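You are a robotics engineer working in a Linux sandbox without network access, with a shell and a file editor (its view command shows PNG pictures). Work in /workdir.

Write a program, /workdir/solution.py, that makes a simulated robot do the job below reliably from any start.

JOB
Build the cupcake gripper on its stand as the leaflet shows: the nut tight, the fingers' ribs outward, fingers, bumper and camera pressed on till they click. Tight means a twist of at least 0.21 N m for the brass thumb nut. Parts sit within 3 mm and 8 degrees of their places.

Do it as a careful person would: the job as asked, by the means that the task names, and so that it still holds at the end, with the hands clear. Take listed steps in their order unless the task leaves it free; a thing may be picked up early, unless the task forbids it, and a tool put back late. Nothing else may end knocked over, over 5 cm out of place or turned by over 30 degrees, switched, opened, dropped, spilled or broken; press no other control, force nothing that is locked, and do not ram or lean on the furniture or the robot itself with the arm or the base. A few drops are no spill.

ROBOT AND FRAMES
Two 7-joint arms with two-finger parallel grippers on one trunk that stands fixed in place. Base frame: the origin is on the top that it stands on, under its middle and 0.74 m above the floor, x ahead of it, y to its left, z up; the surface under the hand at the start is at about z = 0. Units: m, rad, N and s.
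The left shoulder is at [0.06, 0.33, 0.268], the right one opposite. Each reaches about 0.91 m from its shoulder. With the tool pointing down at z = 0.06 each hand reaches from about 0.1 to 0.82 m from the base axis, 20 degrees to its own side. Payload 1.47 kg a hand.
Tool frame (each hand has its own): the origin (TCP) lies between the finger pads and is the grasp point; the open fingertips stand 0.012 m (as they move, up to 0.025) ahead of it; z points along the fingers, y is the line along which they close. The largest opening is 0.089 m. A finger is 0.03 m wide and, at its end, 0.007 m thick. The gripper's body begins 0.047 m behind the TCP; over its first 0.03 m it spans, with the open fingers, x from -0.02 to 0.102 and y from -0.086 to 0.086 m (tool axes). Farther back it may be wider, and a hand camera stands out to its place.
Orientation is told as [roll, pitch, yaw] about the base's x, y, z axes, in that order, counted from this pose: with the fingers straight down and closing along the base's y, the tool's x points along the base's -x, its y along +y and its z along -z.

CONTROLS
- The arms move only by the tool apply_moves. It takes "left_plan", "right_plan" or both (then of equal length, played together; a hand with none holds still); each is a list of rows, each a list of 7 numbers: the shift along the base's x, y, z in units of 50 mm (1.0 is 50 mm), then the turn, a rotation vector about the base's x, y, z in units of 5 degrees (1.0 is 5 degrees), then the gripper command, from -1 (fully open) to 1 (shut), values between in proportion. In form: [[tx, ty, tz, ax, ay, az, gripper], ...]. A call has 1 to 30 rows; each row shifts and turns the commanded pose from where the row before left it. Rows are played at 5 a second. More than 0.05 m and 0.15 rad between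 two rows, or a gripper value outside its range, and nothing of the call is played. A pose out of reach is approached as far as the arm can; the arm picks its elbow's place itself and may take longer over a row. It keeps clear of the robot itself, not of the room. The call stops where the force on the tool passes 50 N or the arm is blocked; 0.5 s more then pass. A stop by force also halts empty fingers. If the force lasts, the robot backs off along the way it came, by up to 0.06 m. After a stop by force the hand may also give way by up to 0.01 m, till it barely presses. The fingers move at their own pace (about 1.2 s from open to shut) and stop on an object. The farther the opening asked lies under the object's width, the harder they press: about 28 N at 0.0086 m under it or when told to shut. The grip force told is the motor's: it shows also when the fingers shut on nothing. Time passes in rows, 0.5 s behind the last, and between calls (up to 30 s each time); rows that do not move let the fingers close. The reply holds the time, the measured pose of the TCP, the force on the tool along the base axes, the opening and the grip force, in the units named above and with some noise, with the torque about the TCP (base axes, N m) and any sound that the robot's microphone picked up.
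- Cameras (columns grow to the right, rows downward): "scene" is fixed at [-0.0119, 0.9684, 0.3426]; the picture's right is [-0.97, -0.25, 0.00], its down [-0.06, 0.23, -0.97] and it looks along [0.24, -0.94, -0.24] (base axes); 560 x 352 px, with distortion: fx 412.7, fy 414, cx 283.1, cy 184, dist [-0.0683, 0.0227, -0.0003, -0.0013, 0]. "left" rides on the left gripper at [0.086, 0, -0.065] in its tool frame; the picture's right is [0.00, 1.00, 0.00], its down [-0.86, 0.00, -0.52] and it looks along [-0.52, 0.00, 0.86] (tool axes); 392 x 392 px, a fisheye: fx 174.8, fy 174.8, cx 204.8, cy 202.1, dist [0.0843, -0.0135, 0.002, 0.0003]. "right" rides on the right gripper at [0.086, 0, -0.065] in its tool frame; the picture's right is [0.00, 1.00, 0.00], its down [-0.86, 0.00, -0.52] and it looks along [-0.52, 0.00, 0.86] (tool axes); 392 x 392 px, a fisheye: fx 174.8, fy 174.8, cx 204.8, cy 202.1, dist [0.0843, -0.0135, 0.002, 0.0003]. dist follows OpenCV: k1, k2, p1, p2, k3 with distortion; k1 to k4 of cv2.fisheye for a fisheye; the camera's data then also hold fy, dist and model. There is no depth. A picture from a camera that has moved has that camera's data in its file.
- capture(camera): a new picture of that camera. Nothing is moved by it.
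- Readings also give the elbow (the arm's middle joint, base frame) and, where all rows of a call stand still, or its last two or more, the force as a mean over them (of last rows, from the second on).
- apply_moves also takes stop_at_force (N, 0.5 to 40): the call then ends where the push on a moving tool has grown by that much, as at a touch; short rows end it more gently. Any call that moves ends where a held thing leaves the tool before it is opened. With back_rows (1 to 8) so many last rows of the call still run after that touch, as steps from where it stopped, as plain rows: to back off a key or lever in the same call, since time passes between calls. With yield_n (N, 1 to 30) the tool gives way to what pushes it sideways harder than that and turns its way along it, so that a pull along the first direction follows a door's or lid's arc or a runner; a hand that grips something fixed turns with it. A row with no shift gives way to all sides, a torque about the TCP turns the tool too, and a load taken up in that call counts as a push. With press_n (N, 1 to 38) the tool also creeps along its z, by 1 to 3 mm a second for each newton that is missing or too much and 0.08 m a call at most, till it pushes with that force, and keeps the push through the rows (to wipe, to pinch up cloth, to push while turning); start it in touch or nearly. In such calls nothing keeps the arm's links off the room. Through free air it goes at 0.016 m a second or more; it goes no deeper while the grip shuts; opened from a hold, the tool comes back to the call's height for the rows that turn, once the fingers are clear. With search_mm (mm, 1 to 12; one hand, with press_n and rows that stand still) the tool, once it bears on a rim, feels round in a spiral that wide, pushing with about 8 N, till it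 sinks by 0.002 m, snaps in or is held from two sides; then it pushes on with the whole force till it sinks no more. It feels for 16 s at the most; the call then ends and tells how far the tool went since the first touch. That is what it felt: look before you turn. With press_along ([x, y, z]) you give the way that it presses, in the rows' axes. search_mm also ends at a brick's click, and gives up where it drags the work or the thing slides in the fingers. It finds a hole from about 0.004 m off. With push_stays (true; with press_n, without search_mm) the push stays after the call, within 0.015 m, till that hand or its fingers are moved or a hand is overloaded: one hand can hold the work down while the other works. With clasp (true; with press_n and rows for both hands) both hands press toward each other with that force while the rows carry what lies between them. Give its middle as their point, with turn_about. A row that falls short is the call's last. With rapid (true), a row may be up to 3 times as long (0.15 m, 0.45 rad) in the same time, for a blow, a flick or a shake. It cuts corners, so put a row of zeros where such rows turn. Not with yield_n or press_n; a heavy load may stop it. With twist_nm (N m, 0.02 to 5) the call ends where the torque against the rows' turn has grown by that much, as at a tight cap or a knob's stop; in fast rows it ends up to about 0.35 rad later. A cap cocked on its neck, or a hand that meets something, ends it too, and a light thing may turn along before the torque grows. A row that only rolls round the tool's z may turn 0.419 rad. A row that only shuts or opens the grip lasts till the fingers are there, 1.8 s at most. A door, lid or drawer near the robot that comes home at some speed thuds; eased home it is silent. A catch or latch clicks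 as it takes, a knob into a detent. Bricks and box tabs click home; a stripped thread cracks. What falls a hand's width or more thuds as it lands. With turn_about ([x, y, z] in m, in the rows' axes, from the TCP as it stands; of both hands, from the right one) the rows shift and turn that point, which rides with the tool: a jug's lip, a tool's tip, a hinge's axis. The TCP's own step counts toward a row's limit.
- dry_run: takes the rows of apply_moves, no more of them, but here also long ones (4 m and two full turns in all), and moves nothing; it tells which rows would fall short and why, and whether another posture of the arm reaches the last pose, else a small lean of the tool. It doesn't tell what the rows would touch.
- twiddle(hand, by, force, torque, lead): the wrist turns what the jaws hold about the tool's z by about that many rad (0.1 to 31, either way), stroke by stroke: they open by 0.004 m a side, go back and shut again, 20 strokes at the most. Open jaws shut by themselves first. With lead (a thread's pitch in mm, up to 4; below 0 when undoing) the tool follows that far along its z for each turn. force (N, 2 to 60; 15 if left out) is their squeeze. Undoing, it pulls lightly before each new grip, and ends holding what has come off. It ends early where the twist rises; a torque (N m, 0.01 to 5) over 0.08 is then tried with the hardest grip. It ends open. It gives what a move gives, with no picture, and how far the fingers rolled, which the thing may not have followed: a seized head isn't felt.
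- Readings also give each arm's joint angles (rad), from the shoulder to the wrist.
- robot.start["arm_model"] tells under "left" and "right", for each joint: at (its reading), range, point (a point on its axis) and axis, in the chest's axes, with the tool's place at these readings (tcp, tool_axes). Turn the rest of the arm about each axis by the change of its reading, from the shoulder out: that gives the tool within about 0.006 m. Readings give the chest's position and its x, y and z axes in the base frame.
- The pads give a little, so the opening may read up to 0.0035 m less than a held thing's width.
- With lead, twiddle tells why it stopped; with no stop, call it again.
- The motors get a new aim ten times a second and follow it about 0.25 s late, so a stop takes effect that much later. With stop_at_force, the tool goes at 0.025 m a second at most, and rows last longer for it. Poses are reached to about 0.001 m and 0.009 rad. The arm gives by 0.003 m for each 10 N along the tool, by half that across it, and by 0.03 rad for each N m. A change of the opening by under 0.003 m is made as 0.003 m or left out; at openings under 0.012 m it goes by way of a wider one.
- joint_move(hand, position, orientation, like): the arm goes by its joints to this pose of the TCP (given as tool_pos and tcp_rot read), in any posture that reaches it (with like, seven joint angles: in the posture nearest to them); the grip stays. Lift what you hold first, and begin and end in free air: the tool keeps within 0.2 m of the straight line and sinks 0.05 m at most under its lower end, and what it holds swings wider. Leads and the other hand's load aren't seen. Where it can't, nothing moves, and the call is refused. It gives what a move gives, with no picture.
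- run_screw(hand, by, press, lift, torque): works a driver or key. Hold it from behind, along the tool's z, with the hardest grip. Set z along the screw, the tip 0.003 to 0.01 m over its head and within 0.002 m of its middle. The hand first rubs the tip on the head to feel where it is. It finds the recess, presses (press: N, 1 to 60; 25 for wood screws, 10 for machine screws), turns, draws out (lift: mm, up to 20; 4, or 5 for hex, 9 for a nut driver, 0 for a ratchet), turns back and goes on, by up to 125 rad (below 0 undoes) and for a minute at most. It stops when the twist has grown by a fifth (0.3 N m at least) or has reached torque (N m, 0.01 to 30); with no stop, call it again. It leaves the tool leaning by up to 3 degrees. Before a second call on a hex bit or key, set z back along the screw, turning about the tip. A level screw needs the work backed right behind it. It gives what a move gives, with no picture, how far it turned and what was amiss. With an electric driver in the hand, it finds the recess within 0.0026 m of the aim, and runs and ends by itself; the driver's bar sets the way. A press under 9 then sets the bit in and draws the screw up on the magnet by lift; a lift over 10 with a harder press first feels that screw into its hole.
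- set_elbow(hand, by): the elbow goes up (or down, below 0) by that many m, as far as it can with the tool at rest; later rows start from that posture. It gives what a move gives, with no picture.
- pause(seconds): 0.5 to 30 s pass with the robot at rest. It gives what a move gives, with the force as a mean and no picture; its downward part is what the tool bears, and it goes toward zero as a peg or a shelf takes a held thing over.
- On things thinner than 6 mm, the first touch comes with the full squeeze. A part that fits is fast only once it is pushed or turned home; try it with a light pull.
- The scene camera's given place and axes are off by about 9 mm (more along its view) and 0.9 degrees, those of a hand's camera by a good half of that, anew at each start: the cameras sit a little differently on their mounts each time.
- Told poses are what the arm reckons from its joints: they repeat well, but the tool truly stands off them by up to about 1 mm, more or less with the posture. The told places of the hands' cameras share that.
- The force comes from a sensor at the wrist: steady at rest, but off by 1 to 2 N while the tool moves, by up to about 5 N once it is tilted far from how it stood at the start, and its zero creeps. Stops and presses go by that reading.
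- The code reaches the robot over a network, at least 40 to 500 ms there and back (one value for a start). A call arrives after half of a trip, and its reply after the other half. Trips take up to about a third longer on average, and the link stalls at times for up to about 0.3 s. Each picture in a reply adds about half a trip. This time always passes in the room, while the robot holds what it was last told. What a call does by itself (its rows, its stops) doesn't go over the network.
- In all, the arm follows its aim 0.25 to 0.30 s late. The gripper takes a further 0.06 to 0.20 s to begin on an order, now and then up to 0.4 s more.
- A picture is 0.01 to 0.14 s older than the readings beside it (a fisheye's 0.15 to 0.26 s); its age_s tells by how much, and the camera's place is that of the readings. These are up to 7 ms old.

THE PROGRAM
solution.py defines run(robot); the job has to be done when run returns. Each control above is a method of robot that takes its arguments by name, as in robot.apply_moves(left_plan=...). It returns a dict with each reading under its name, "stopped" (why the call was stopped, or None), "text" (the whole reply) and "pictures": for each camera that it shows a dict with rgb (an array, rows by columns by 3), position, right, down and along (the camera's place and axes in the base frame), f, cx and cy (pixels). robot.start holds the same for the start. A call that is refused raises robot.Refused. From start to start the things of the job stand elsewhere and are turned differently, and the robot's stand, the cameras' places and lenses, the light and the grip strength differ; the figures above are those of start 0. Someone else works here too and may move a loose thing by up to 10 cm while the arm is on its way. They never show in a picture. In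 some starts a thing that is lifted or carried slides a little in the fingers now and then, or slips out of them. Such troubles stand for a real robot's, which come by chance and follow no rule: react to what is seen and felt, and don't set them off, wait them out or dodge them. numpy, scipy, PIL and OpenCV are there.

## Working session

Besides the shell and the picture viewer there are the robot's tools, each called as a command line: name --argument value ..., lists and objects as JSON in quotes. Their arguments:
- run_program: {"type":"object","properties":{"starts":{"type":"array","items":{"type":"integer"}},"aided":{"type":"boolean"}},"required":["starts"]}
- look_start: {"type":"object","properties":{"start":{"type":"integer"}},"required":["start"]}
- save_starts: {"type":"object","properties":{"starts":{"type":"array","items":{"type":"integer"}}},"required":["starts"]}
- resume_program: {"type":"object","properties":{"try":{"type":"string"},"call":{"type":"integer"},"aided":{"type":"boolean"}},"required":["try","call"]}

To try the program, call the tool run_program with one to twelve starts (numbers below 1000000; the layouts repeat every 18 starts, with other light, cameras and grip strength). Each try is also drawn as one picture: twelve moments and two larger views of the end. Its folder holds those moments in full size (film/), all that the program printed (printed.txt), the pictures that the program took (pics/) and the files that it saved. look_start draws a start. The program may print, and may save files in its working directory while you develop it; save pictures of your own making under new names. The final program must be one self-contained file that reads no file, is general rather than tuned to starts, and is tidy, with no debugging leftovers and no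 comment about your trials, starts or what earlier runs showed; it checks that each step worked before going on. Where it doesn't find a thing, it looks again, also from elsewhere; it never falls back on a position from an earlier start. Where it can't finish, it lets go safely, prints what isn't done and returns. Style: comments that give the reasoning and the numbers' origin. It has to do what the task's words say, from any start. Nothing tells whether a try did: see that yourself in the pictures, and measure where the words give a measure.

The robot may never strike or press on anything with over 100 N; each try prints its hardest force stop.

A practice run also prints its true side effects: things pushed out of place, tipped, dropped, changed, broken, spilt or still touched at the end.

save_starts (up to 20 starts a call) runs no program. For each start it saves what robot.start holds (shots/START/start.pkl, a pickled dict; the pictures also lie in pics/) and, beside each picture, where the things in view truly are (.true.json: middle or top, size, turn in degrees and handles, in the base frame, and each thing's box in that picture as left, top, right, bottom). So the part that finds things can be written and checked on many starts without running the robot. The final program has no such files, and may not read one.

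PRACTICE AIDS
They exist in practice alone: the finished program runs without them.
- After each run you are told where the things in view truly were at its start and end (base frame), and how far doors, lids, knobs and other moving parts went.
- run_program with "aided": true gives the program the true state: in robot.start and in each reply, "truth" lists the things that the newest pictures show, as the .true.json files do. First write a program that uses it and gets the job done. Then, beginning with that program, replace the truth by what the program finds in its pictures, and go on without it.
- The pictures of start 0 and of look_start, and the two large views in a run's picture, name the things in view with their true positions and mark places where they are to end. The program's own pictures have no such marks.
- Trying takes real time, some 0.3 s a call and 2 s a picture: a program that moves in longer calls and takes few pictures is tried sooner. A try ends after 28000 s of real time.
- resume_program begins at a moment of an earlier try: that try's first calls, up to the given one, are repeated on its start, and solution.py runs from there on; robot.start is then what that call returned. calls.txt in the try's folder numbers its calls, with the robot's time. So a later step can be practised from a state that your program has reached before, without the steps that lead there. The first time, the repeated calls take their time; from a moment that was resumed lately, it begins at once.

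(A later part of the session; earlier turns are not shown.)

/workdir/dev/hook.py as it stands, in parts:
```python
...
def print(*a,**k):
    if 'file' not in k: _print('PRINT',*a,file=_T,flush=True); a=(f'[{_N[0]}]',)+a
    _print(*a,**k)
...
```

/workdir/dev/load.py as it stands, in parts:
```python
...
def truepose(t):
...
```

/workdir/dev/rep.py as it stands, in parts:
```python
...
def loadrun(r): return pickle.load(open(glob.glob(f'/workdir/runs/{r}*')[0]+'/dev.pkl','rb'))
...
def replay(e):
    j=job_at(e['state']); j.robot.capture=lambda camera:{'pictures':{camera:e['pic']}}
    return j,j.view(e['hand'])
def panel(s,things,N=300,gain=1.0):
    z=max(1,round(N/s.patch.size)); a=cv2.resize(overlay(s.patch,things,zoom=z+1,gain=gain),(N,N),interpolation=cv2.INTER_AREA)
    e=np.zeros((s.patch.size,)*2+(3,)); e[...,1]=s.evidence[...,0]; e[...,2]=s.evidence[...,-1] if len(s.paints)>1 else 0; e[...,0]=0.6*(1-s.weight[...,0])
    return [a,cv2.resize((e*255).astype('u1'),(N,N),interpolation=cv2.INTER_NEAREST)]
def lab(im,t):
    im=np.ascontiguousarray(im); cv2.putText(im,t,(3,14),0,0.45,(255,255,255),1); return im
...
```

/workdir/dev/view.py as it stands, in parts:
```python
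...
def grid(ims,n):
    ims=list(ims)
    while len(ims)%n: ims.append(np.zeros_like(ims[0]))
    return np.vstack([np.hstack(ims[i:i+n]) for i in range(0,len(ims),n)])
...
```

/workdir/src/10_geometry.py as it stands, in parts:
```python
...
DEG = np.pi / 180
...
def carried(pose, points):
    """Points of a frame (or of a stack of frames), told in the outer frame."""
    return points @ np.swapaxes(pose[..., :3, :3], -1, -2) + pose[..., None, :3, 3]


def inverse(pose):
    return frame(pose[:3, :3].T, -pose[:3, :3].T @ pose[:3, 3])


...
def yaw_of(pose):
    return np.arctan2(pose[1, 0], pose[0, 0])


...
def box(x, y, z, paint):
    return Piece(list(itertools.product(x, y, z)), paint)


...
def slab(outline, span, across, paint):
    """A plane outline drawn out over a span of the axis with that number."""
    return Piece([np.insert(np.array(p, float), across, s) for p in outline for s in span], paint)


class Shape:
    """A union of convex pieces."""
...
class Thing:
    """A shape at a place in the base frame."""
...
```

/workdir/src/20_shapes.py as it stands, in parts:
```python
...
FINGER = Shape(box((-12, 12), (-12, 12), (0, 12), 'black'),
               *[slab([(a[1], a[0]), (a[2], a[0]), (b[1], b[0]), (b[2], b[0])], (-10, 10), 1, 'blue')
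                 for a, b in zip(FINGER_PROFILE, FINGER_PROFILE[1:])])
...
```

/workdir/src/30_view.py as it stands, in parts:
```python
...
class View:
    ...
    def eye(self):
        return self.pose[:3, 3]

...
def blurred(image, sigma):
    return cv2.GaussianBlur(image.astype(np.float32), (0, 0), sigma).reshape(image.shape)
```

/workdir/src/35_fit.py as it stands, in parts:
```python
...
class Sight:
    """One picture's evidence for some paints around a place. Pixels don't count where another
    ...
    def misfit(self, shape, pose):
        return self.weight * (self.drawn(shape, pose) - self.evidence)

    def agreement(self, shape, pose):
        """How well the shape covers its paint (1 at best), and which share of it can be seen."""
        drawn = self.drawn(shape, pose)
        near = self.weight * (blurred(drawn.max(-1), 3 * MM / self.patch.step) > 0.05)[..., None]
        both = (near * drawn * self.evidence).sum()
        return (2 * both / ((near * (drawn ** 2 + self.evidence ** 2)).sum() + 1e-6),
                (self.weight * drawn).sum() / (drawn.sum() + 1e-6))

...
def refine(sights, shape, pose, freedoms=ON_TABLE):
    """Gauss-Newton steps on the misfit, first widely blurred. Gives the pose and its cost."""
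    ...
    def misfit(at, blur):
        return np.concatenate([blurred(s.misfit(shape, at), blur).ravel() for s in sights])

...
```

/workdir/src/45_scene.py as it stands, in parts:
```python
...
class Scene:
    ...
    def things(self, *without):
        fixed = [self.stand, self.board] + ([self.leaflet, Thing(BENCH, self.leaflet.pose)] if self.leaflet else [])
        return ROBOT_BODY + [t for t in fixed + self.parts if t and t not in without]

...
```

```bash
cd /workdir && sed -n 251,443p src/80_job.py; cat dev/hook.py dev/build.py dev/rep.py dev/tr.sh
```

```text
            offset = (inverse(part.pose @ move.grip) @ body.tool(hand))[:3, 3] * (1, 0, 1)
            body.set_jaws(hand, 0)
            if not self.holds(hand, move.pinch):
                self.failed.append((hand, visit.tool))
                raise Retry(f'the jaws shut to {body.width(hand) / MM:.1f} mm on the {part.kind.name}')
        except Retry:
            part.seen_from, part.handled = 1, True
            body.set_jaws(hand, visit.opening)
            for pose in way_in[-2::-1]:
                body.move(hand, pose)
            raise
        self.scene.parts.remove(part)
        part.handled = True
        self.held = hand, part, move.pinch, move.grip @ frame(pos=offset)
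        for pose in way_out[1:]:
            body.move(hand, pose)
            self.check_held()

    def check_unmoved(self, part, pose, by):
        if part not in self.scene.parts \
                or np.linalg.norm(carried(part.pose, part.shape.corners) - carried(pose, part.shape.corners), axis=1).max() > by:
            raise Retry(f'the {part.kind.name} is not where it was')

    def approach(self, hand, way):
        """Goes along a way, ready to stop at a touch; the last 12 mm from a settled pose, and slowly."""
        body, end = self.body, way[-1]
        short = shifted(end, 0.012 * unit(way[-2][:3, 3] - end[:3, 3]))
        stopped = any(body.move(hand, pose, stop_at_force=TOUCH) for pose in way[1:-1]) \
            or body.settle(hand, short, stop_at_force=TOUCH) or body.settle(hand, end, step=3 * MM, stop_at_force=TOUCH)
        if body.off(hand, end) > 2.5 * MM:
            self.failed.append((hand, end))
            raise Retry('the hand touched something on its way in' if stopped else 'the arm fell short')

    def holds(self, hand, pinch):
        """The pads give, so the opening reads up to 5 mm less than the part's width."""
        return self.body.squeeze(hand) > 8 and pinch.reads - 6 * MM < self.body.width(hand) < pinch.width + 3 * MM

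    def check_held(self):
        hand, part, pinch, _ = self.held
        if not self.holds(hand, pinch):
            raise Retry(f'the {part.kind.name} is no longer held as it was')

    def carry(self, visit, goal):
        """Brings the held part over its goal; gives the tool's pose at the goal."""
        hand, _, _, grip = self.held
        self.travel(hand, visit.first)
        self.check_held()
        return goal @ grip

    def let_go(self, visit, pose):
        """Opens the jaws on a part that now has that pose, and backs off."""
        hand, part, _, _ = self.held
        self.body.set_jaws(hand, visit.opening)
        self.held, part.pose = None, pose
        self.scene.parts.append(part)
        self.body.move(hand, shifted(self.body.tool(hand), visit.way_out[-1][:3, 3] - visit.tool[:3, 3]))

    def set_down(self, visit, goal):
        body, (hand, part, _, grip) = self.body, self.held
        tool = self.carry(visit, goal)
        self.view(hand)
        body.move(hand, shifted(tool, 8 * MM * EZ), stop_at_force=TOUCH)
        body.move(hand, shifted(tool, -3 * MM * EZ), step=1.5 * MM, stop_at_force=3)
        self.let_go(visit, shifted(goal, (body.tool(hand) - tool)[:3, 3] * (1, 1, 0)))
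        part.seen_from = 0.2
        self.look(hand)

    def put_on(self, step, move):
        """Brings the held part into its place, feeling for it where it meets the rim."""
        body, (hand, part, _, grip) = self.body, self.held
        tool = self.carry(move.leave, move.goal)
        self.view(hand)
        body.clicked = False
        body.settle(hand, shifted(tool, (step.rim - step.depth + 6 * MM) * EZ), stop_at_force=TOUCH)
        body.move(hand, shifted(tool, -MM * EZ), step=2.5 * MM, stop_at_force=4)
        # A light push gets it past a chamfer; if that won't do, the hand feels round for the hole.
        for push in (dict(press_n=8), dict(press_n=step.press, search_mm=3), dict(press_n=step.press, search_mm=5)):
            if self.is_home(step, tool):
                break
            body.play(hand, np.zeros((3, 6)), press_along=[0, 0, -1], **push)
        if not self.is_home(step, tool):
            body.move(hand, move.leave.way_in[0])
            raise Retry(f'the {part.kind.name} did not go home')
        part.fitted = True
        self.let_go(move.leave, shifted(move.goal, (step.seat - step.depth) * EZ))
        self.inspect(hand, part)

    def is_home(self, step, tool):
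        self.check_held()
        above = self.body.tool(self.held[0])[2, 3] - tool[2, 3]
        return above < 5 * MM and (self.body.clicked or not step.clicks)

    def inspect(self, hand, part):
        """Looks at the stand: follows the hub's play, and checks that a part is seen in its place."""
        scene, view = self.scene, self.look(hand)
        hub = scene.of_kind(KINDS['hub'], fitted=True)[0]
        sight = scene.sight(view, hub.kind, hub.middle, hub, level=hub.pose[2, 3])
        pose = refine([sight], HUB, hub.pose)[0]
        match, visible = sight.agreement(HUB, pose)
        if match > 0.8 and visible > 0.3 and np.linalg.norm(pose[:3, 3] - hub.pose[:3, 3]) < 3 * MM:
            for rider in [p for p in scene.parts if p.fitted and p.kind.name in ('mount', 'finger')]:
                rider.pose = pose @ inverse(hub.pose) @ rider.pose
            hub.pose = pose
        sight = scene.sight(view, part.kind, part.middle, part, level=part.pose[2, 3] + 0.012)
        return sight.agreement(part.shape, part.pose)

    def tighten(self):
        """Runs the nut down with the hand that put it on, and then tries its twist."""
        body, hand = self.body, self.active
        nut = self.scene.of_kind(KINDS['nut'], fitted=True)[0]
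        step = next(s for s in STEPS if s.kind is nut.kind)
        rot = body.tool(hand)[:3, :3]
        above = frame(turn(yaw_of(frame(rot @ FINGERS_DOWN)) * EZ) @ FINGERS_DOWN,
                      [*nut.pose[:2, 3], step.depth + step.tips[0] + tip_ahead(0.029)])
        body.set_jaws(hand, 0.042)
        self.approach(hand, [shifted(above, 0.05 * EZ), above])
        for _ in range(5):
            stopped = body.call('twiddle', hand=hand, by=14, force=15, torque=TIGHT, lead=PITCH)
            if stopped:
                break
        body.asked[hand] = 0.042
        body.set_jaws(hand, 0)
        stopped = body.play(hand, [np.r_[0, 0, 0, -1.5 * DEG * EZ]] * 10, twist_nm=TIGHT - 0.04)
        body.set_jaws(hand, 0.044)
        body.move(hand, shifted(body.tool(hand), 0.07 * EZ))
        self.inspect(hand, nut)
        if not stopped:
            raise GiveUp('the nut did not get tight')

    def recover(self):
        """After a mishap: puts down what is still held, and frees the hand."""
        if not self.held:
            return
        body, (hand, part, pinch, grip) = self.body, self.held
        if body.width(hand) < 4 * MM or body.squeeze(hand) < 8:
            self.held = None
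            self.scene.seen[:] = False
            below = body.tool(hand)[:3, 3] * (1, 1, 0)
            body.move(hand, shifted(body.tool(hand), 0.06 * EZ), stop_at_force=TOUCH)
            body.set_jaws(hand, 0.06)
            self.look(hand)
            if self.scene.missing():
                self.look_at(below, 0.3)
            return
        planner = self.planner(part)
        rest = part.kind.rest_of(body.tool(hand) @ inverse(grip))
        for visit, goal in planner.places(hand, part.kind, pinch, grip, rest, body.joints(hand)):
            try:
                return self.set_down(visit, goal)
            except Retry:
                if not self.held or not self.holds(hand, pinch):
                    return self.recover()

    def fit(self, step):
        """Gets one part of a step into its place."""
        for _ in range(14):
            try:
                part, move = self.choose(step)
                self.take(part, move)
                if move.final:
                    return self.put_on(step, move)
                self.set_down(move.leave, move.goal)
            except Retry as trouble:
                print(f'Trying again: {trouble}.')
                self.recover()
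        raise GiveUp(f'the {step.kind.name} would not go into its place')

    def build(self):
        if not self.scene.stand:
            self.find_stand()
            self.search(lambda: not self.scene.missing())
        for step in STEPS:
            while len(self.scene.of_kind(step.kind, fitted=True)) < step.kind.count:
                self.fit(step)
                if step.kind.name == 'nut':
                    self.tighten()

    def clear_hands(self):
        for hand in HANDS:
            try:
                self.park(hand)
            except Retry as trouble:
                print(f'The hand stays where it is: {trouble}.')


def run(robot):
    job = Job(robot)
    try:
        job.build()
        print('The gripper is built.')
    except (GiveUp, Retry) as trouble:
        print(f'Not finished: {trouble}.')
    job.clear_hands()


# ======== development hook ========
import pickle, time, traceback, json, os
_T=open('trace.txt','w'); _LOG=[]; _N=[0]; _STATES={}; _J=[None]; _T0=time.process_time()
def _tr(*a):
    print(*a,file=_T,flush=True)
class _Wrap:
    def __init__(s,r): s._r=r; s.start=r.start; s.Refused=r.Refused; s.truth=r.start.get('truth')
    def __getattr__(s,name):
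        f=getattr(s._r,name)
        def g(**k):
            _N[0]+=1
            try: r=f(**k)
            except s.Refused as e:
                _N[0]-=1; _tr(_N[0],name,'REFUSED',e,k.get('hand'),np.round(k.get('position',0),3),np.round(k.get('like',0),2)); raise
            if name=='capture':
                s.truth=r.get('truth'); _tr(_N[0],'capture',k['camera']); return r
            h=k.get('hand') or ('left' if 'left_plan' in k else 'right')
            o={a:b for a,b in k.items() if 'plan' not in a and a not in('hand','position','orientation','like')}
            if h+'_plan' in k:
                P=np.array(k[h+'_plan']); o['n']=len(P); o['d']=(P[:,:3].sum(0)*50).round(1).tolist(); o['g']=round(float(P[0,6]),2)
            if 'like' in k: o['dq']=round(float(abs(np.array(k['like'])-r[h+'_joint angles']).max()),2); o['q']=np.round(r[h+'_joint angles'],1).tolist()
            ex=[l.replace('the force on the tool changed by as much as was asked','FORCE').split('; the commanded')[0][:150] for l in r['text'].split('\n') if not l.startswith(('left_','right_','chest','time_s')) and 'joints allow' not in l]
            if h+'_tool_pos' in r:
                _tr(_N[0],name[:5],h[0],' '.join(f'{a[:6]}={b}' for a,b in o.items()),'p',(np.array(r[h+'_tool_pos'])*1000).round(1).tolist(),'r',np.degrees(r[h+'_tcp_rot']).round(1).tolist(),'F',r[h+'_contact_force'],'Tz',r[h+'_ft_torque'][2],'w',round(r[h+'_width']*1000,1),r[h+'_grasp_force'],*ex)
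            else: _tr(_N[0],name,ex)
            return r
        return g
def _state(j):
    s=j.scene; b=j.body
    return pickle.loads(pickle.dumps(dict(stand=s.stand and s.stand.pose,leaflet=s.leaflet and s.leaflet.pose,board=s.board and s.board.pose,seen=s.seen,bare=s.bare,
        parts=[(p.kind.name,{k:v for k,v in vars(p).items() if k not in('kind','shape')}) for p in s.parts],
        held=j.held and (j.held[0],j.held[1].kind.name,j.held[1].kind.pinches.index(j.held[2]),j.held[3]),
        body={k:v for k,v in vars(b).items() if k not in('robot','arms','reading')},reading={k:v for k,v in b.reading.items() if k not in('pictures',)},
        job={k:v for k,v in vars(j).items() if k not in('robot','body','scene','held')},start={k:j.robot.start[k] for k in('arm_model','chest position','chest axes')})))
def _restore(j,st):
    s=j.scene
    s.stand,s.leaflet,s.board=[None if st[k] is None else Thing(S,st[k]) for k,S in(('stand',STAND),('leaflet',LEAFLET),('board',BOARD))]
    s.seen,s.bare=st['seen'].copy(),st['bare'].copy(); s.parts=[]
    for n,d in st['parts']:
        p=Part(KINDS[n],d['pose'],0); vars(p).update(d); s.parts.append(p)
    vars(j.body).update(st['body']); j.body.reading=st['reading']; vars(j).update(st['job'])
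    h=st['held']; j.held=h and (h[0],Part(KINDS[h[1]],np.eye(4),0),KINDS[h[1]].pinches[h[2]],h[3])
def _after(cls,name,fn):
    old=getattr(cls,name)
    def new(self,*a,**k):
        r=old(self,*a,**k); fn(self,r,*a,**k); return r
    setattr(cls,name,new)
def _before(cls,name,fn):
    old=getattr(cls,name)
    def new(self,*a,**k):
        fn(self,*a,**k); return old(self,*a,**k)
    setattr(cls,name,new)
def _ps(p): return f"{p.kind.name}@{(p.middle*1000).round(1).tolist()} y{yaw_of(p.pose)/DEG:.0f} r{p.kind.rest_of(p.pose)} d{p.seen_from:.2f}"
def _err(p,truth):
    T=[t for t in truth or [] if t['name'].endswith(p.kind.name) or (p.kind.name in('hub','disc','nut') and p.kind.name in t['name'])]
    if not T: return ''
    t=min(T,key=lambda t:np.linalg.norm(t['centre']-p.middle))
    return f" truth{((t['centre']-p.middle)*1000).round(1).tolist()} yaw{t['yaw']} tilt{t['tilt']}"
def _saw(b,v,hand,picture=None):
    j=_J[0]; _LOG.append(dict(n=_N[0],hand=hand,pic=v.data,state=_state(j),truth=j.robot.truth))
_after(Body,'view',_saw)
def _held_err(j,v,hand):
    if j.held:
        h,p,_,g=j.held; q=Part(p.kind,j.body.tool(h)@inverse(g),0); _tr('    HELD',_ps(q),'tilt%.0f'%(np.arccos(q.pose[2,2].clip(-1,1))/DEG),_err(q,j.robot.truth))
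_after(Job,'view',_held_err)
_old_update=Scene.update
def _update(s,v):
    was={p:p.pose for p in s.parts}; t=time.process_time(); _old_update(s,v); truth=_J[0].robot.truth
    for p in was:
        if p not in s.parts: _tr('    - lost',_ps(p))
    for p in s.parts:
        if p not in was: _tr('    + new',_ps(p),_err(p,truth))
        elif was[p] is not p.pose and (p.seen_from<0.2 or np.linalg.norm(p.pose-was[p])>0.3): _tr('    ~',_ps(p),'by %.1f'%(1000*np.linalg.norm(carried(p.pose,p.shape.corners)-carried(was[p],p.shape.corners),axis=1).max()),_err(p,truth))
    if time.process_time()-t>4: _tr('    update %.1fs'%(time.process_time()-t))
Scene.update=_update
def _chosen(j,r,step):
    p,m=r; lean=np.arccos(-m.take.tool[2,2].clip(-1,1))/DEG
    _tr(f"CHOSE {_ps(p)} {m.take.hand} pinch{p.kind.pinches.index(m.pinch)} lean{lean:.0f} open{m.take.opening*1000:.0f} cost{m.take.cost:.1f}/{m.leave.cost:.1f} final={m.final} goal{(m.goal[:3,3]*1000).round(1).tolist()} cpu{time.process_time()-_T0:.0f}")
_after(Job,'choose',_chosen)
def _mark(j,step):
    _STATES[_N[0]]=_state(j); _tr('STATE',_N[0],step.kind.name)
_before(Job,'choose',_mark)
_after(Job,'find_stand',lambda j,r:_tr('STAND',(j.scene.stand.pose[:2,3]*1000).round(1),round(yaw_of(j.scene.stand.pose)/DEG,1),'bias',(j.body.bias['left']*1000).round(1),'corr',[(c[:3,3]*1000).round(1).tolist() for c in j.body.correction.values()],'leaflet',j.scene.leaflet and j.scene.leaflet.pose[:2,3].round(3),'board',j.scene.board and j.scene.board.pose[:2,3].round(3)))
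_after(Job,'inspect',lambda j,r,hand,part:_tr('INSPECT',_ps(part),np.round(np.array(r,float),2),_err(part,j.robot.truth),'hub',_ps(j.scene.of_kind(KINDS['hub'],True)[0]),_err(j.scene.of_kind(KINDS['hub'],True)[0],j.robot.truth)))
_print=print
def print(*a,**k):
    if 'file' not in k: _print('PRINT',*a,file=_T,flush=True); a=(f'[{_N[0]}]',)+a
    _print(*a,**k)
_old_init=Job.__init__
def _init(j,robot):
    st=None
    if RESUME:
        st=pickle.load(open(f'/workdir/runs/{RESUME[0]}/dev.pkl','rb'))['states'][RESUME[1]]; robot.start.update(st['start']); _N[0]=RESUME[1]
    _old_init(j,robot); _J[0]=j
    if st: _restore(j,st)
Job.__init__=_init
if STOP:
    def _stop(j,step):
        if step.kind.name==STOP: raise GiveUp('dev stop')
    _before(Job,'fit',_stop)
_run=run
def run(robot):
    try: _run(_Wrap(robot))
    except Exception: print(traceback.format_exc()[-1500:])
    finally:
        print('calls',_N[0],'pics',len(_LOG),'cpu %.0f'%(time.process_time()-_T0)); pickle.dump(dict(log=_LOG,states=_STATES,end=_state(_J[0])),open('dev.pkl','wb'))
import glob,sys
a=sys.argv[1:]
s=''.join(open(f).read() for f in sorted(glob.glob('/workdir/src/[0-9]*.py')))
if 'final' not in a:
    res=[x[7:].split(':') for x in a if x.startswith('resume=')]; stop=[x[5:] for x in a if x.startswith('stop=')]
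    s+=f"\n\nRESUME={(res[0][0],int(res[0][1])) if res else None!r}\nSTOP={stop[0] if stop else None!r}\n"+open('/workdir/dev/hook.py').read()
    for x in a:
        if x.startswith('extra='): s+=open(x[6:]).read()
compile(s,'solution.py','exec'); open('/workdir/solution.py','w').write(s); print(len(s.splitlines()),'lines')
exec(open('/workdir/dev/load.py').read())
import time
_h=open('/workdir/dev/hook.py').read(); exec(_h[_h.index('def _restore'):_h.index('def _after')]); exec(_h[_h.index('def _ps'):_h.index('def _saw')])
def loadrun(r): return pickle.load(open(glob.glob(f'/workdir/runs/{r}*')[0]+'/dev.pkl','rb'))
class Fake:
    class Refused(Exception): pass
    def __init__(s,st): s.start={**st['reading'],**st['start']}
def job_at(st):
    j=Job(Fake(st)); _restore(j,st); return j
def entry(D,n): return min(D['log'],key=lambda e:abs(e['n']-n))
def replay(e):
    j=job_at(e['state']); j.robot.capture=lambda camera:{'pictures':{camera:e['pic']}}
    return j,j.view(e['hand'])
def panel(s,things,N=300,gain=1.0):
    z=max(1,round(N/s.patch.size)); a=cv2.resize(overlay(s.patch,things,zoom=z+1,gain=gain),(N,N),interpolation=cv2.INTER_AREA)
    e=np.zeros((s.patch.size,)*2+(3,)); e[...,1]=s.evidence[...,0]; e[...,2]=s.evidence[...,-1] if len(s.paints)>1 else 0; e[...,0]=0.6*(1-s.weight[...,0])
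    return [a,cv2.resize((e*255).astype('u1'),(N,N),interpolation=cv2.INTER_NEAREST)]
def lab(im,t):
    im=np.ascontiguousarray(im); cv2.putText(im,t,(3,14),0,0.45,(255,255,255),1); return im
def truth_parts(e,name=None):
    return [Part(*truepose(t),0) for t in e['truth'] or [] if 'leaf' not in t['name'] and 'board' not in t['name'] and (name is None or truepose(t)[0].name==name)]
#!/bin/bash
# tr.sh run [from] [to] : trace without joint moves and captures
f=$(ls -d /workdir/runs/$1* | head -1)/trace.txt
awk -v a=${2:-0} -v b=${3:-99999} '/^[0-9]+ /{n=$1} n>=a && n<=b' $f | grep -v "^[0-9]* capture" | grep -v "^[0-9]* joint . dq=0\.[0-2].*w [0-9.]* [0-9.]*$" | sed 's/, /,/g' | cut -c1-${W:-230}
```

```bash
cd /workdir && cat dev/load.py dev/sub.py tmp/f.py; echo ------; cat tmp/h.py; echo -----; cat dev/plantest.py; ls runs; ls runs/015_start0
```

```text
import glob,sys,pickle,json
sys.path.insert(0,'/workdir/dev')
for f in sorted(glob.glob('/workdir/src/[0-9]*.py')): exec(compile(open(f).read(),f,'exec'))
from view import grid,wr
def overlay(patch,things,col=(255,255,0),zoom=1,gain=1.0):
    im=cv2.resize(np.clip(patch.rgb*gain,0,255).astype('u1'),None,fx=zoom,fy=zoom,interpolation=cv2.INTER_CUBIC)
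    for t in things:
        for p in t.shape.pieces:
            P=carried(t.pose,p.corners); S=(patch.spots(P)+0.5)*zoom-0.5
            if len(S)<len(P): continue
            S=np.round(S.clip(-5000,5000)*16).astype(int); h=p.hull; eye=(patch.view.eye-t.pose[:3,3])@t.pose[:3,:3]
            front=h.equations[:,:3]@eye+h.equations[:,3]>0
            for i,s in enumerate(h.simplices):
                for k,j in enumerate(h.neighbors[i]):
                    c=h.equations[i,:3]@h.equations[j,:3]
                    if front[i] and (not front[j] or c<0.8):
                        a,b=np.delete(s,k); cv2.line(im,tuple(S[a].tolist()),tuple(S[b].tolist()),col,1,cv2.LINE_AA,4)
    return im
def toolpose(r,h): return frame(Rotation.from_euler('xyz',r[h+'_tcp_rot']).as_matrix()@np.diag([-1.,1,-1]),r[h+'_tool_pos'])
def truepose(t):
    k=[k for n,k in KINDS.items() if t['name'].endswith(n) or (n=='hub' and 'hub' in t['name'])][0]; c=np.array(t['centre']); a=t['yaw']*DEG
    if k.name=='finger' and t['tilt']>45:
        A=np.array([np.cos(a),np.sin(a),0]); B=np.cross(EZ,A); R=np.c_[A,EZ,-B]; return k,frame(R,c+0.0025*A+0.039*B+[0,0,0.001])
    if k.name=='camera' and t['tilt']>45:
        A=np.array([np.cos(a),np.sin(a),0]); return k,frame(np.c_[-EZ,np.cross(EZ,A),A],c-0.0215*A)
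    P=flat(c[0],c[1],a,t['foot_top_z'][0])
    if k.name=='mount': P=P@frame(pos=(0.003,0,0))
    if k.name=='finger': P=P@frame(pos=(0.0025,0,0))
    return k,P
def sub(f,a,b):
    import glob
    f=f if '/' in f else glob.glob(f'/workdir/src/{f}*.py')[0]
    s=open(f).read(); assert s.count(a)==1,(f,s.count(a),a); open(f,'w').write(s.replace(a,b))
def between(f,a,b,new):
    import glob
    f=f if '/' in f else glob.glob(f'/workdir/src/{f}*.py')[0]
    s=open(f).read(); i=s.index(a); j=s.index(b,i) if b else len(s); open(f,'w').write(s[:i]+new+s[j:])
exec(open('dev/rep.py').read())
f=lambda a:(np.array(a)*1000).round(1).tolist()
ims=[]
for s in (0,3):
    D=loadrun(f'015_start{s}')
    for e in D['log']:
        if e['state']['held'] or not e['truth']: continue
        for t in e['truth']:
            if 'blue' in t['name'] and t['tilt']<3 and t['centre'][2]<0.05:
                j,v=replay(e); k,P=truepose(t); P[2,3]=0; P=P@frame(pos=(-0.0005,0,0)); mid=carried(P,k.shape.middle)[0]
                if np.linalg.norm(mid-v.eye)>0.22: continue
                others=[x for x in j.scene.things() if np.linalg.norm(x.middle-mid)>0.03]
                sg=Sight(v,mid,0.05,k.paints,others); p=refine([sg],k.shape,P)[0]; d=(inverse(P)@p)
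                eye=carried(inverse(P),v.eye[None])[0]
                print(s,e['n'],'eye',f(eye),'err',f(d[:2,3]),round(yaw_of(d)/DEG),'v%.2f'%sg.agreement(k.shape,P)[1],t['size'])
                ims.append(lab(panel(sg,[Thing(k.shape,P)],N=400,gain=1.5)[0],f"{s} {e['n']}"))
wr('tmp/a.png',grid(ims[:12],4))
------
exec(open('dev/rep.py').read())
f=lambda a:(np.array(a)*1000).round(1).tolist()
ims=[]
for s in (0,1,2,3):
    D=loadrun(f'015_start{s}')
    for e in D['log']:
        if not e['state']['held'] or (s==1 and e['n']>140): continue
        j=job_at(e['state']); j.robot.capture=lambda camera:{'pictures':{camera:e['pic']}}
        h,part,pinch,grip=j.held; tool=j.body.tool(h); pose=tool@inverse(grip); k=part.kind
        if np.linalg.norm(pose[:2,3]-j.scene.stand.pose[:2,3])>0.1: continue
        v=j.body.view(h); mid=carried(pose,k.shape.middle)[0]
        sight=Sight(v,mid,k.shape.radius+0.02,k.paints,j.scene.things(),level=1)
        R=tool[:3,:3]; fr=np.array([[*R[:,0],0,0,0],[*R[:,2],0,0,0],[0,0,0,*R[:,1]]])
        a0=sight.agreement(k.shape,pose)
        out=[]
        t=min([t for t in e['truth'] if k.name in t['name'] and (k.name!='finger' or 'blue' in t['name'])],key=lambda t:np.linalg.norm(t['centre']-mid))
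        for F in (fr[:1],fr[:2],fr):
            p=refine([sight],k.shape,pose,F)[0]; d=(carried(p,k.shape.middle)[0]-mid)@R
            out.append(f"{f(d[[0,2]])} {rotation_between(pose,p)@R[:,1]/DEG:.0f} m{sight.agreement(k.shape,p)[0]:.2f}")
        print(s,e['n'],k.name,'true',f(((t['centre']-mid)@R)[[0,2]]),t['tilt'],'m%.2f v%.2f'%a0,'|',' | '.join(out))
        if len(ims)<60: ims+= [lab(x,f"{s} {e['n']}") for x in panel(sight,[Thing(k.shape,pose)],N=200)]
wr('tmp/a.png',grid(ims[:32],8) if len(ims)>32 else ims)
-----
exec(open('dev/load.py').read())
import time
from maps import things
STANDS={6:(0.29,-0.08,0),7:(0.56,-0.037,-90),8:(0.34,0.07,0),9:(0.29,-0.02,45),10:(0.56,-0.037,-90),11:(0.262,0.007,45)}
def world(n):
    T=things(n); b=[t for t in T if 'board' in t['name']]; lf=[t for t in T if 'leaf' in t['name']][0]
    if b: a=(b[0]['yaw']+90)*DEG; S=np.array(b[0]['centre'])-turn(a*EZ)@[-0.09,0.235,0]
    else: a=STANDS[n][2]*DEG; S=np.array([*STANDS[n][:2],0])
    stand=Thing(STAND,flat(S[0],S[1],a-135*DEG)); board=Thing(BOARD,flat(S[0],S[1],a)@flat(-0.09,0.235,np.pi/2))
    leaf=Thing(LEAFLET,flat(*lf['centre'][:2],(lf['yaw']+90)*DEG)@frame(pos=(-0.0965,0,0)))
    return stand,board,leaf,[Part(*truepose(t),0) for t in T if 'leaf' not in t['name'] and 'board' not in t['name']]
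def spots_for(things_,stand):
    g=np.array([(x,y,0.008) for x in np.arange(0.16,0.62,0.02) for y in np.arange(-0.45,0.46,0.02)])
    c=gaps(g[:,None],0,things_,0.13,table=False); sc=c-0.25*np.linalg.norm(g-stand.pose[:3,3],axis=1); out=[]
    for i in np.argsort(-sc):
        if c[i]>0.055 and all(np.linalg.norm(g[i]-o)>0.09 for o in out): out.append(g[i])
    return out[:6]
if __name__=='__main__':
  for n in map(int,sys.argv[1:]):
    s=pickle.load(open(f'shots/{n}/start.pkl','rb')); A={h:Arm(s,h) for h in HANDS}
    stand,board,leaf,parts=world(n); hub=stand.pose@flat(0,0,45*DEG); line=f'{n}:'; t0=time.time()
    for step in STEPS:
        k=step.kind
        seats={'hub':[hub@flat(0,0,a*90*DEG,step.seat) for a in range(4)],'mount':[hub@flat(0,0,a*90*DEG)@flat(0.044,0,0,step.seat) for a in range(4)]}
        seats['finger']=seats['mount']; seats=seats.get(k.name) or [stand.pose@flat(0.08*(k.name=='camera'),0,a*30*DEG,step.seat) for a in range(12)]
        for P in [p for p in parts if p.kind is k]:
            line+=' '+k.name[:3]+'['
            for it in range(4):
                th=ROBOT_BODY+[stand,board,leaf]+[p for p in parts if p is not P]
                t=time.time(); m=Planner(A,{h:None for h in HANDS},th,stand,spots_for(th,stand),[]).next_move(P,step,seats)
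                if m is None: line+=f'FAIL@{P.middle.round(3)}'; P.pose=shifted(P.pose,[5,0,0]); break
                lean=np.arccos(-m.take.tool[2,2].clip(-1,1))/DEG
                line+=f"{m.take.hand[0]}{'' if m.final else 'p%d'%k.pinches.index(m.pinch)}{'/%d'%lean if lean>3 else ''}{'(c%.1f)'%m.take.cost if m.take.cost>1.5 else ''}{'(t%.0f)'%(time.time()-t) if time.time()-t>6 else ''}{'' if m.final else ','}"
                P.pose=m.goal
                if m.final:
                    P.pose=shifted(m.goal,(step.seat-step.depth)*EZ); seats=[q for q in seats if np.linalg.norm(q[:3,3]-P.pose[:3,3])>0.01]; break
            line+=']'
    print(line,round(time.time()-t0),flush=True)
002_start0
003_start0
004_start0
005_start0
006_start0
007_start0
008_start0
009_start0
010_start0
011_start0
012_start0
013_start0
014_start0
015_start0
015_start1
015_start2
015_start3
calls.txt
dev.pkl
film
film.png
pics
printed.txt
solution.py
trace.txt
```

```bash
cd /workdir && export OMP_NUM_THREADS=1 && cat > tmp/f2.py <<'EOF'
exec(open('dev/rep.py').read())
f=lambda a:(np.array(a)*1000).round(1).tolist()
S=[]
for s in (0,3):
    D=loadrun(f'015_start{s}')
    for e in D['log']:
        if e['state']['held'] or not e['truth']: continue
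        for t in e['truth']:
            if 'blue' in t['name'] and t['tilt']<3 and t['centre'][2]<0.05:
                j,v=replay(e); k,P=truepose(t); P[2,3]=0; mid=carried(P,k.shape.middle)[0]
                if np.linalg.norm(mid-v.eye)>0.25: continue
                others=[x for x in j.scene.things() if np.linalg.norm(x.middle-mid)>0.03]
                S.append((Sight(v,mid,0.05,k.paints,others),P,t))
print(len(S),S[0][2])
Z=[None,30,45,60,70,None]
def shape(x):
    foot,top,w=x[12:15]; zs=[foot,30,45,60,70,top]
    pr=[(z,x[2*i],x[2*i+1]) for i,z in enumerate(zs)]
    return Shape(box((-12, 12), (-12, 12), (0, foot), 'black'),*[slab([(a[1], a[0]), (a[2], a[0]), (b[1], b[0]), (b[2], b[0])], (-w, w), 1, 'blue') for a, b in zip(pr, pr[1:])])
x0=np.array([-8,11.5,-9,9.5,-10.5,6.5,-12.5,2.5,-14.5,-2,-16.5,-6,12,77,10.])
def res(x): 
    sh=shape(x); return np.concatenate([blurred(s.misfit(sh,P),1.0).ravel() for s,P,t in S]+[0.3*(x-x0)])
x=x0.copy()
for it in range(5):
    r=res(x); J=np.array([(res(x+0.7*e)-res(x-0.7*e))/1.4 for e in np.eye(len(x))]); x=x-np.linalg.solve(J@J.T,J@r); print((r@r).round(1),x.round(1).tolist(),flush=True)
for sh in (FINGER,shape(x)):
    E=[]
    for s,P,t in S:
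        p=refine([s],sh,P)[0]; d=inverse(P)@p; E.append([*f(d[:2,3]),yaw_of(d)/DEG])
    print(np.round(E,1).tolist(),np.mean(E,0).round(2),np.std(E,0).round(2))
EOF
time python3 tmp/f2.py
```

```text
21 {'name': 'blue finger', 'centre': [0.379, -0.16, 0.039], 'size': [0.029, 0.024, 0.078], 'yaw': -121.0, 'tilt': 0, 'foot_top_z': [0.0, 0.078]}
6479.7 [-10.6, 10.8, -10.8, 7.7, -12.1, 4.4, -14.0, 0.4, -15.6, -3.9, -17.9, -5.9, 11.5, 76.8, 10.3]
3266.0 [-11.9, 10.6, -12.0, 7.2, -12.3, 3.5, -14.4, -0.7, -15.8, -3.9, -18.0, -6.0, 10.9, 76.9, 10.3]
2856.5 [-12.5, 10.6, -12.4, 7.2, -12.3, 3.4, -14.4, -0.7, -15.8, -3.9, -18.0, -6.1, 10.9, 77.0, 10.3]
2815.7 [-12.7, 10.6, -12.4, 7.2, -12.3, 3.4, -14.4, -0.7, -15.8, -3.9, -18.0, -6.0, 10.9, 76.9, 10.3]
2810.0 [-12.7, 10.6, -12.4, 7.2, -12.3, 3.4, -14.4, -0.7, -15.8, -3.9, -18.0, -6.0, 11.0, 76.9, 10.3]
[[-1.7, 0.4, -2.1], [-3.3, -0.1, 0.0], [-3.7, -0.1, -0.9], [-3.5, 0.2, 0.5], [-3.5, 0.3, -0.5], [-3.5, -0.0, -1.2], [-1.7, 1.1, -2.2], [-1.7, -0.4, 0.3], [-2.1, 0.4, -2.4], [-2.9, -0.2, 1.0], [-2.4, 0.4, -3.3], [-3.3, 0.2, 0.3], [-2.2, -0.6, -2.9], [-1.1, -1.5, 0.6], [-2.8, 0.4, -3.5], [0.2, -2.2, 0.0], [-1.7, -0.7, -0.1], [-2.6, 0.2, -2.1], [-2.3, -0.4, -0.5], [-1.0, 1.1, -0.8], [-2.5, 1.9, 0.3]] [-2.35  0.02 -0.93] [0.97 0.85 1.35]
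[[0.2, -0.1, 0.7], [-0.2, 0.2, 1.6], [-0.4, 0.1, 0.4], [-0.3, -0.2, -1.6], [-0.3, 0.1, -1.1], [-0.3, 0.1, -0.2], [0.3, 0.5, 0.3], [-0.4, -0.3, 0.7], [-0.1, -0.1, -0.3], [0.2, -0.4, 0.2], [-0.4, -0.1, -0.9], [-0.1, -0.0, -0.5], [-0.3, -1.0, -0.0], [0.1, -1.4, 0.6], [-0.8, -0.2, -0.2], [1.4, -2.1, 0.1], [-0.5, -0.7, 0.0], [-0.6, -0.4, 0.7], [-1.2, -0.4, -0.6], [1.0, 0.5, 1.9], [0.7, 1.6, -1.3]] [-0.1  -0.2   0.01] [0.58 0.72 0.85]
real	0m3.410s
user	0m3.103s
sys	0m0.300s
```

```bash
cd /workdir && export OMP_NUM_THREADS=1 && cat > tmp/f3.py <<'EOF'
exec(open('dev/rep.py').read())
f=lambda a:(np.array(a)*1000).round(1).tolist()
pr=[(11,-12.3,10.4),(30,-12.2,7),(45,-12.3,3.4),(60,-14,-0.7),(77,-17.5,-6)]
NEW=Shape(box((-12, 12), (-12, 12), (0, 11), 'black'),*[slab([(a[1], a[0]), (a[2], a[0]), (b[1], b[0]), (b[2], b[0])], (-10, 10), 1, 'blue') for a, b in zip(pr, pr[1:])])
ims=[];E={0:[],1:[]}
for s in (0,1,2,3):
    D=loadrun(f'015_start{s}'); c=0
    for e in D['log']:
        if e['state']['held'] or not e['truth'] or not e['state']['leaflet'] is not None: continue
        for t in e['truth']:
            if 'blue' in t['name'] and t['tilt']>45 and t['centre'][2]<0.05:
                j,v=replay(e); k,P=truepose(t); mid=carried(P,k.shape.middle)[0]
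                if np.linalg.norm(mid-v.eye)>0.19 or c>7: continue
                others=[x for x in j.scene.things() if np.linalg.norm(x.middle-mid)>0.02]
                sg=Sight(v,mid,0.06,k.paints,others); c+=1
                near=min(j.scene.parts,key=lambda p:np.linalg.norm(p.middle-mid))
                if near.kind is not k: continue
                o=[]
                for i,sh in enumerate((FINGER,NEW)):
                    p,cost=refine([sg],sh,near.pose); m=carried(p,np.array([-0.0025,0,0.039]))[0]; d=(m-t['centre'])@p[:3,:3]; E[i].append(d*1000)
                    o.append(f"{f(d)} c{cost:.0f} m{sg.agreement(sh,p)[0]:.2f}")
                print(s,e['n'],t['tilt'],t['size'],*o)
                ims.append(lab(panel(sg,[Thing(NEW,p)],N=400,gain=1.5)[0],f"{s} {e['n']}"))
for i in E: print(np.mean(E[i],0),np.std(E[i],0))
wr('tmp/a.png',grid(ims[::2][:12],4))
EOF
time python3 tmp/f3.py
```

```text
0 194 92 [0.029, 0.024, 0.078] [-1.2, 0.1, -0.6] c118 m0.97 [1.1, 0.2, -0.3] c101 m0.98
0 194 92 [0.029, 0.024, 0.078] [-1.3, 0.2, 0.1] c0 m0.00 [-1.3, 0.2, 0.1] c0 m0.00
0 194 92 [0.029, 0.024, 0.078] [-1.8, 0.1, -0.9] c136 m0.97 [0.5, 0.2, -0.2] c145 m0.97
0 321 92 [0.029, 0.024, 0.078] [-1.0, 0.1, -1.2] c119 m0.97 [1.5, 0.1, -0.8] c122 m0.97
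0 334 92 [0.029, 0.024, 0.078] [-2.8, 0.1, -0.5] c72 m0.97 [-0.3, 0.2, 0.4] c79 m0.96
0 334 92 [0.029, 0.024, 0.078] [-1.1, 0.1, -1.2] c137 m0.97 [0.9, 0.1, -0.7] c129 m0.97
0 343 92 [0.029, 0.024, 0.078] [-1.6, 0.1, -0.6] c123 m0.97 [0.1, 0.2, 0.6] c104 m0.97
0 343 92 [0.029, 0.024, 0.078] [-5.2, 0.1, -0.6] c22 m0.98 [-1.4, 0.2, 0.3] c18 m0.98
1 62 92 [0.029, 0.024, 0.078] [-1.4, 0.1, -0.8] c180 m0.97 [0.7, 0.2, -0.2] c161 m0.97
2 64 92 [0.029, 0.024, 0.078] [-1.9, 0.2, 0.6] c143 m0.97 [0.3, 0.2, 0.8] c137 m0.97
2 164 92 [0.029, 0.024, 0.078] [-3.4, 0.2, 0.2] c32 m0.96 [1.4, 0.2, 0.8] c37 m0.96
2 171 92 [0.029, 0.024, 0.078] [-2.6, 0.1, -0.5] c67 m0.97 [-0.2, 0.2, 0.0] c78 m0.97
2 191 92 [0.029, 0.024, 0.078] [-1.5, 0.2, 1.2] c113 m0.97 [0.9, 0.2, 2.1] c127 m0.97
2 191 92 [0.029, 0.024, 0.078] [-1.7, 0.2, 1.0] c83 m0.98 [0.6, 0.2, 1.6] c92 m0.98
2 253 92 [0.029, 0.024, 0.078] [-2.1, 0.2, -0.4] c156 m0.97 [0.0, 0.2, 0.1] c150 m0.97
3 136 92 [0.029, 0.024, 0.078] [-2.4, 0.1, -1.4] c127 m0.98 [-0.3, 0.1, -0.5] c134 m0.97
3 136 92 [0.029, 0.024, 0.078] [-0.2, 0.2, 0.3] c148 m0.97 [2.1, 0.2, 0.4] c162 m0.97
3 155 92 [0.029, 0.024, 0.078] [-1.7, 0.2, 0.8] c170 m0.97 [0.4, 0.2, 1.2] c169 m0.97
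3 158 92 [0.029, 0.024, 0.078] [-1.4, 0.2, 0.9] c169 m0.97 [0.9, 0.2, 1.1] c167 m0.97
3 161 92 [0.029, 0.024, 0.078] [-1.7, 0.2, 0.9] c152 m0.97 [0.5, 0.2, 1.3] c167 m0.97
3 235 92 [0.029, 0.024, 0.078] [-1.4, 0.2, -0.2] c114 m0.97 [0.7, 0.2, 0.5] c129 m0.97
3 247 92 [0.029, 0.024, 0.078] [-1.3, 0.2, 0.8] c117 m0.97 [0.5, 0.2, 1.4] c118 m0.97
3 250 92 [0.029, 0.024, 0.078] [-1.7, 0.2, 1.1] c102 m0.98 [0.1, 0.2, 2.0] c92 m0.98
[-1.85712583  0.16273286 -0.04199118] [0.96073453 0.02451841 0.79684825]
[0.42140703 0.18022931 0.52664331] [0.79401242 0.0247881  0.8056134 ]
real	0m2.771s
user	0m2.691s
sys	0m0.095s
```

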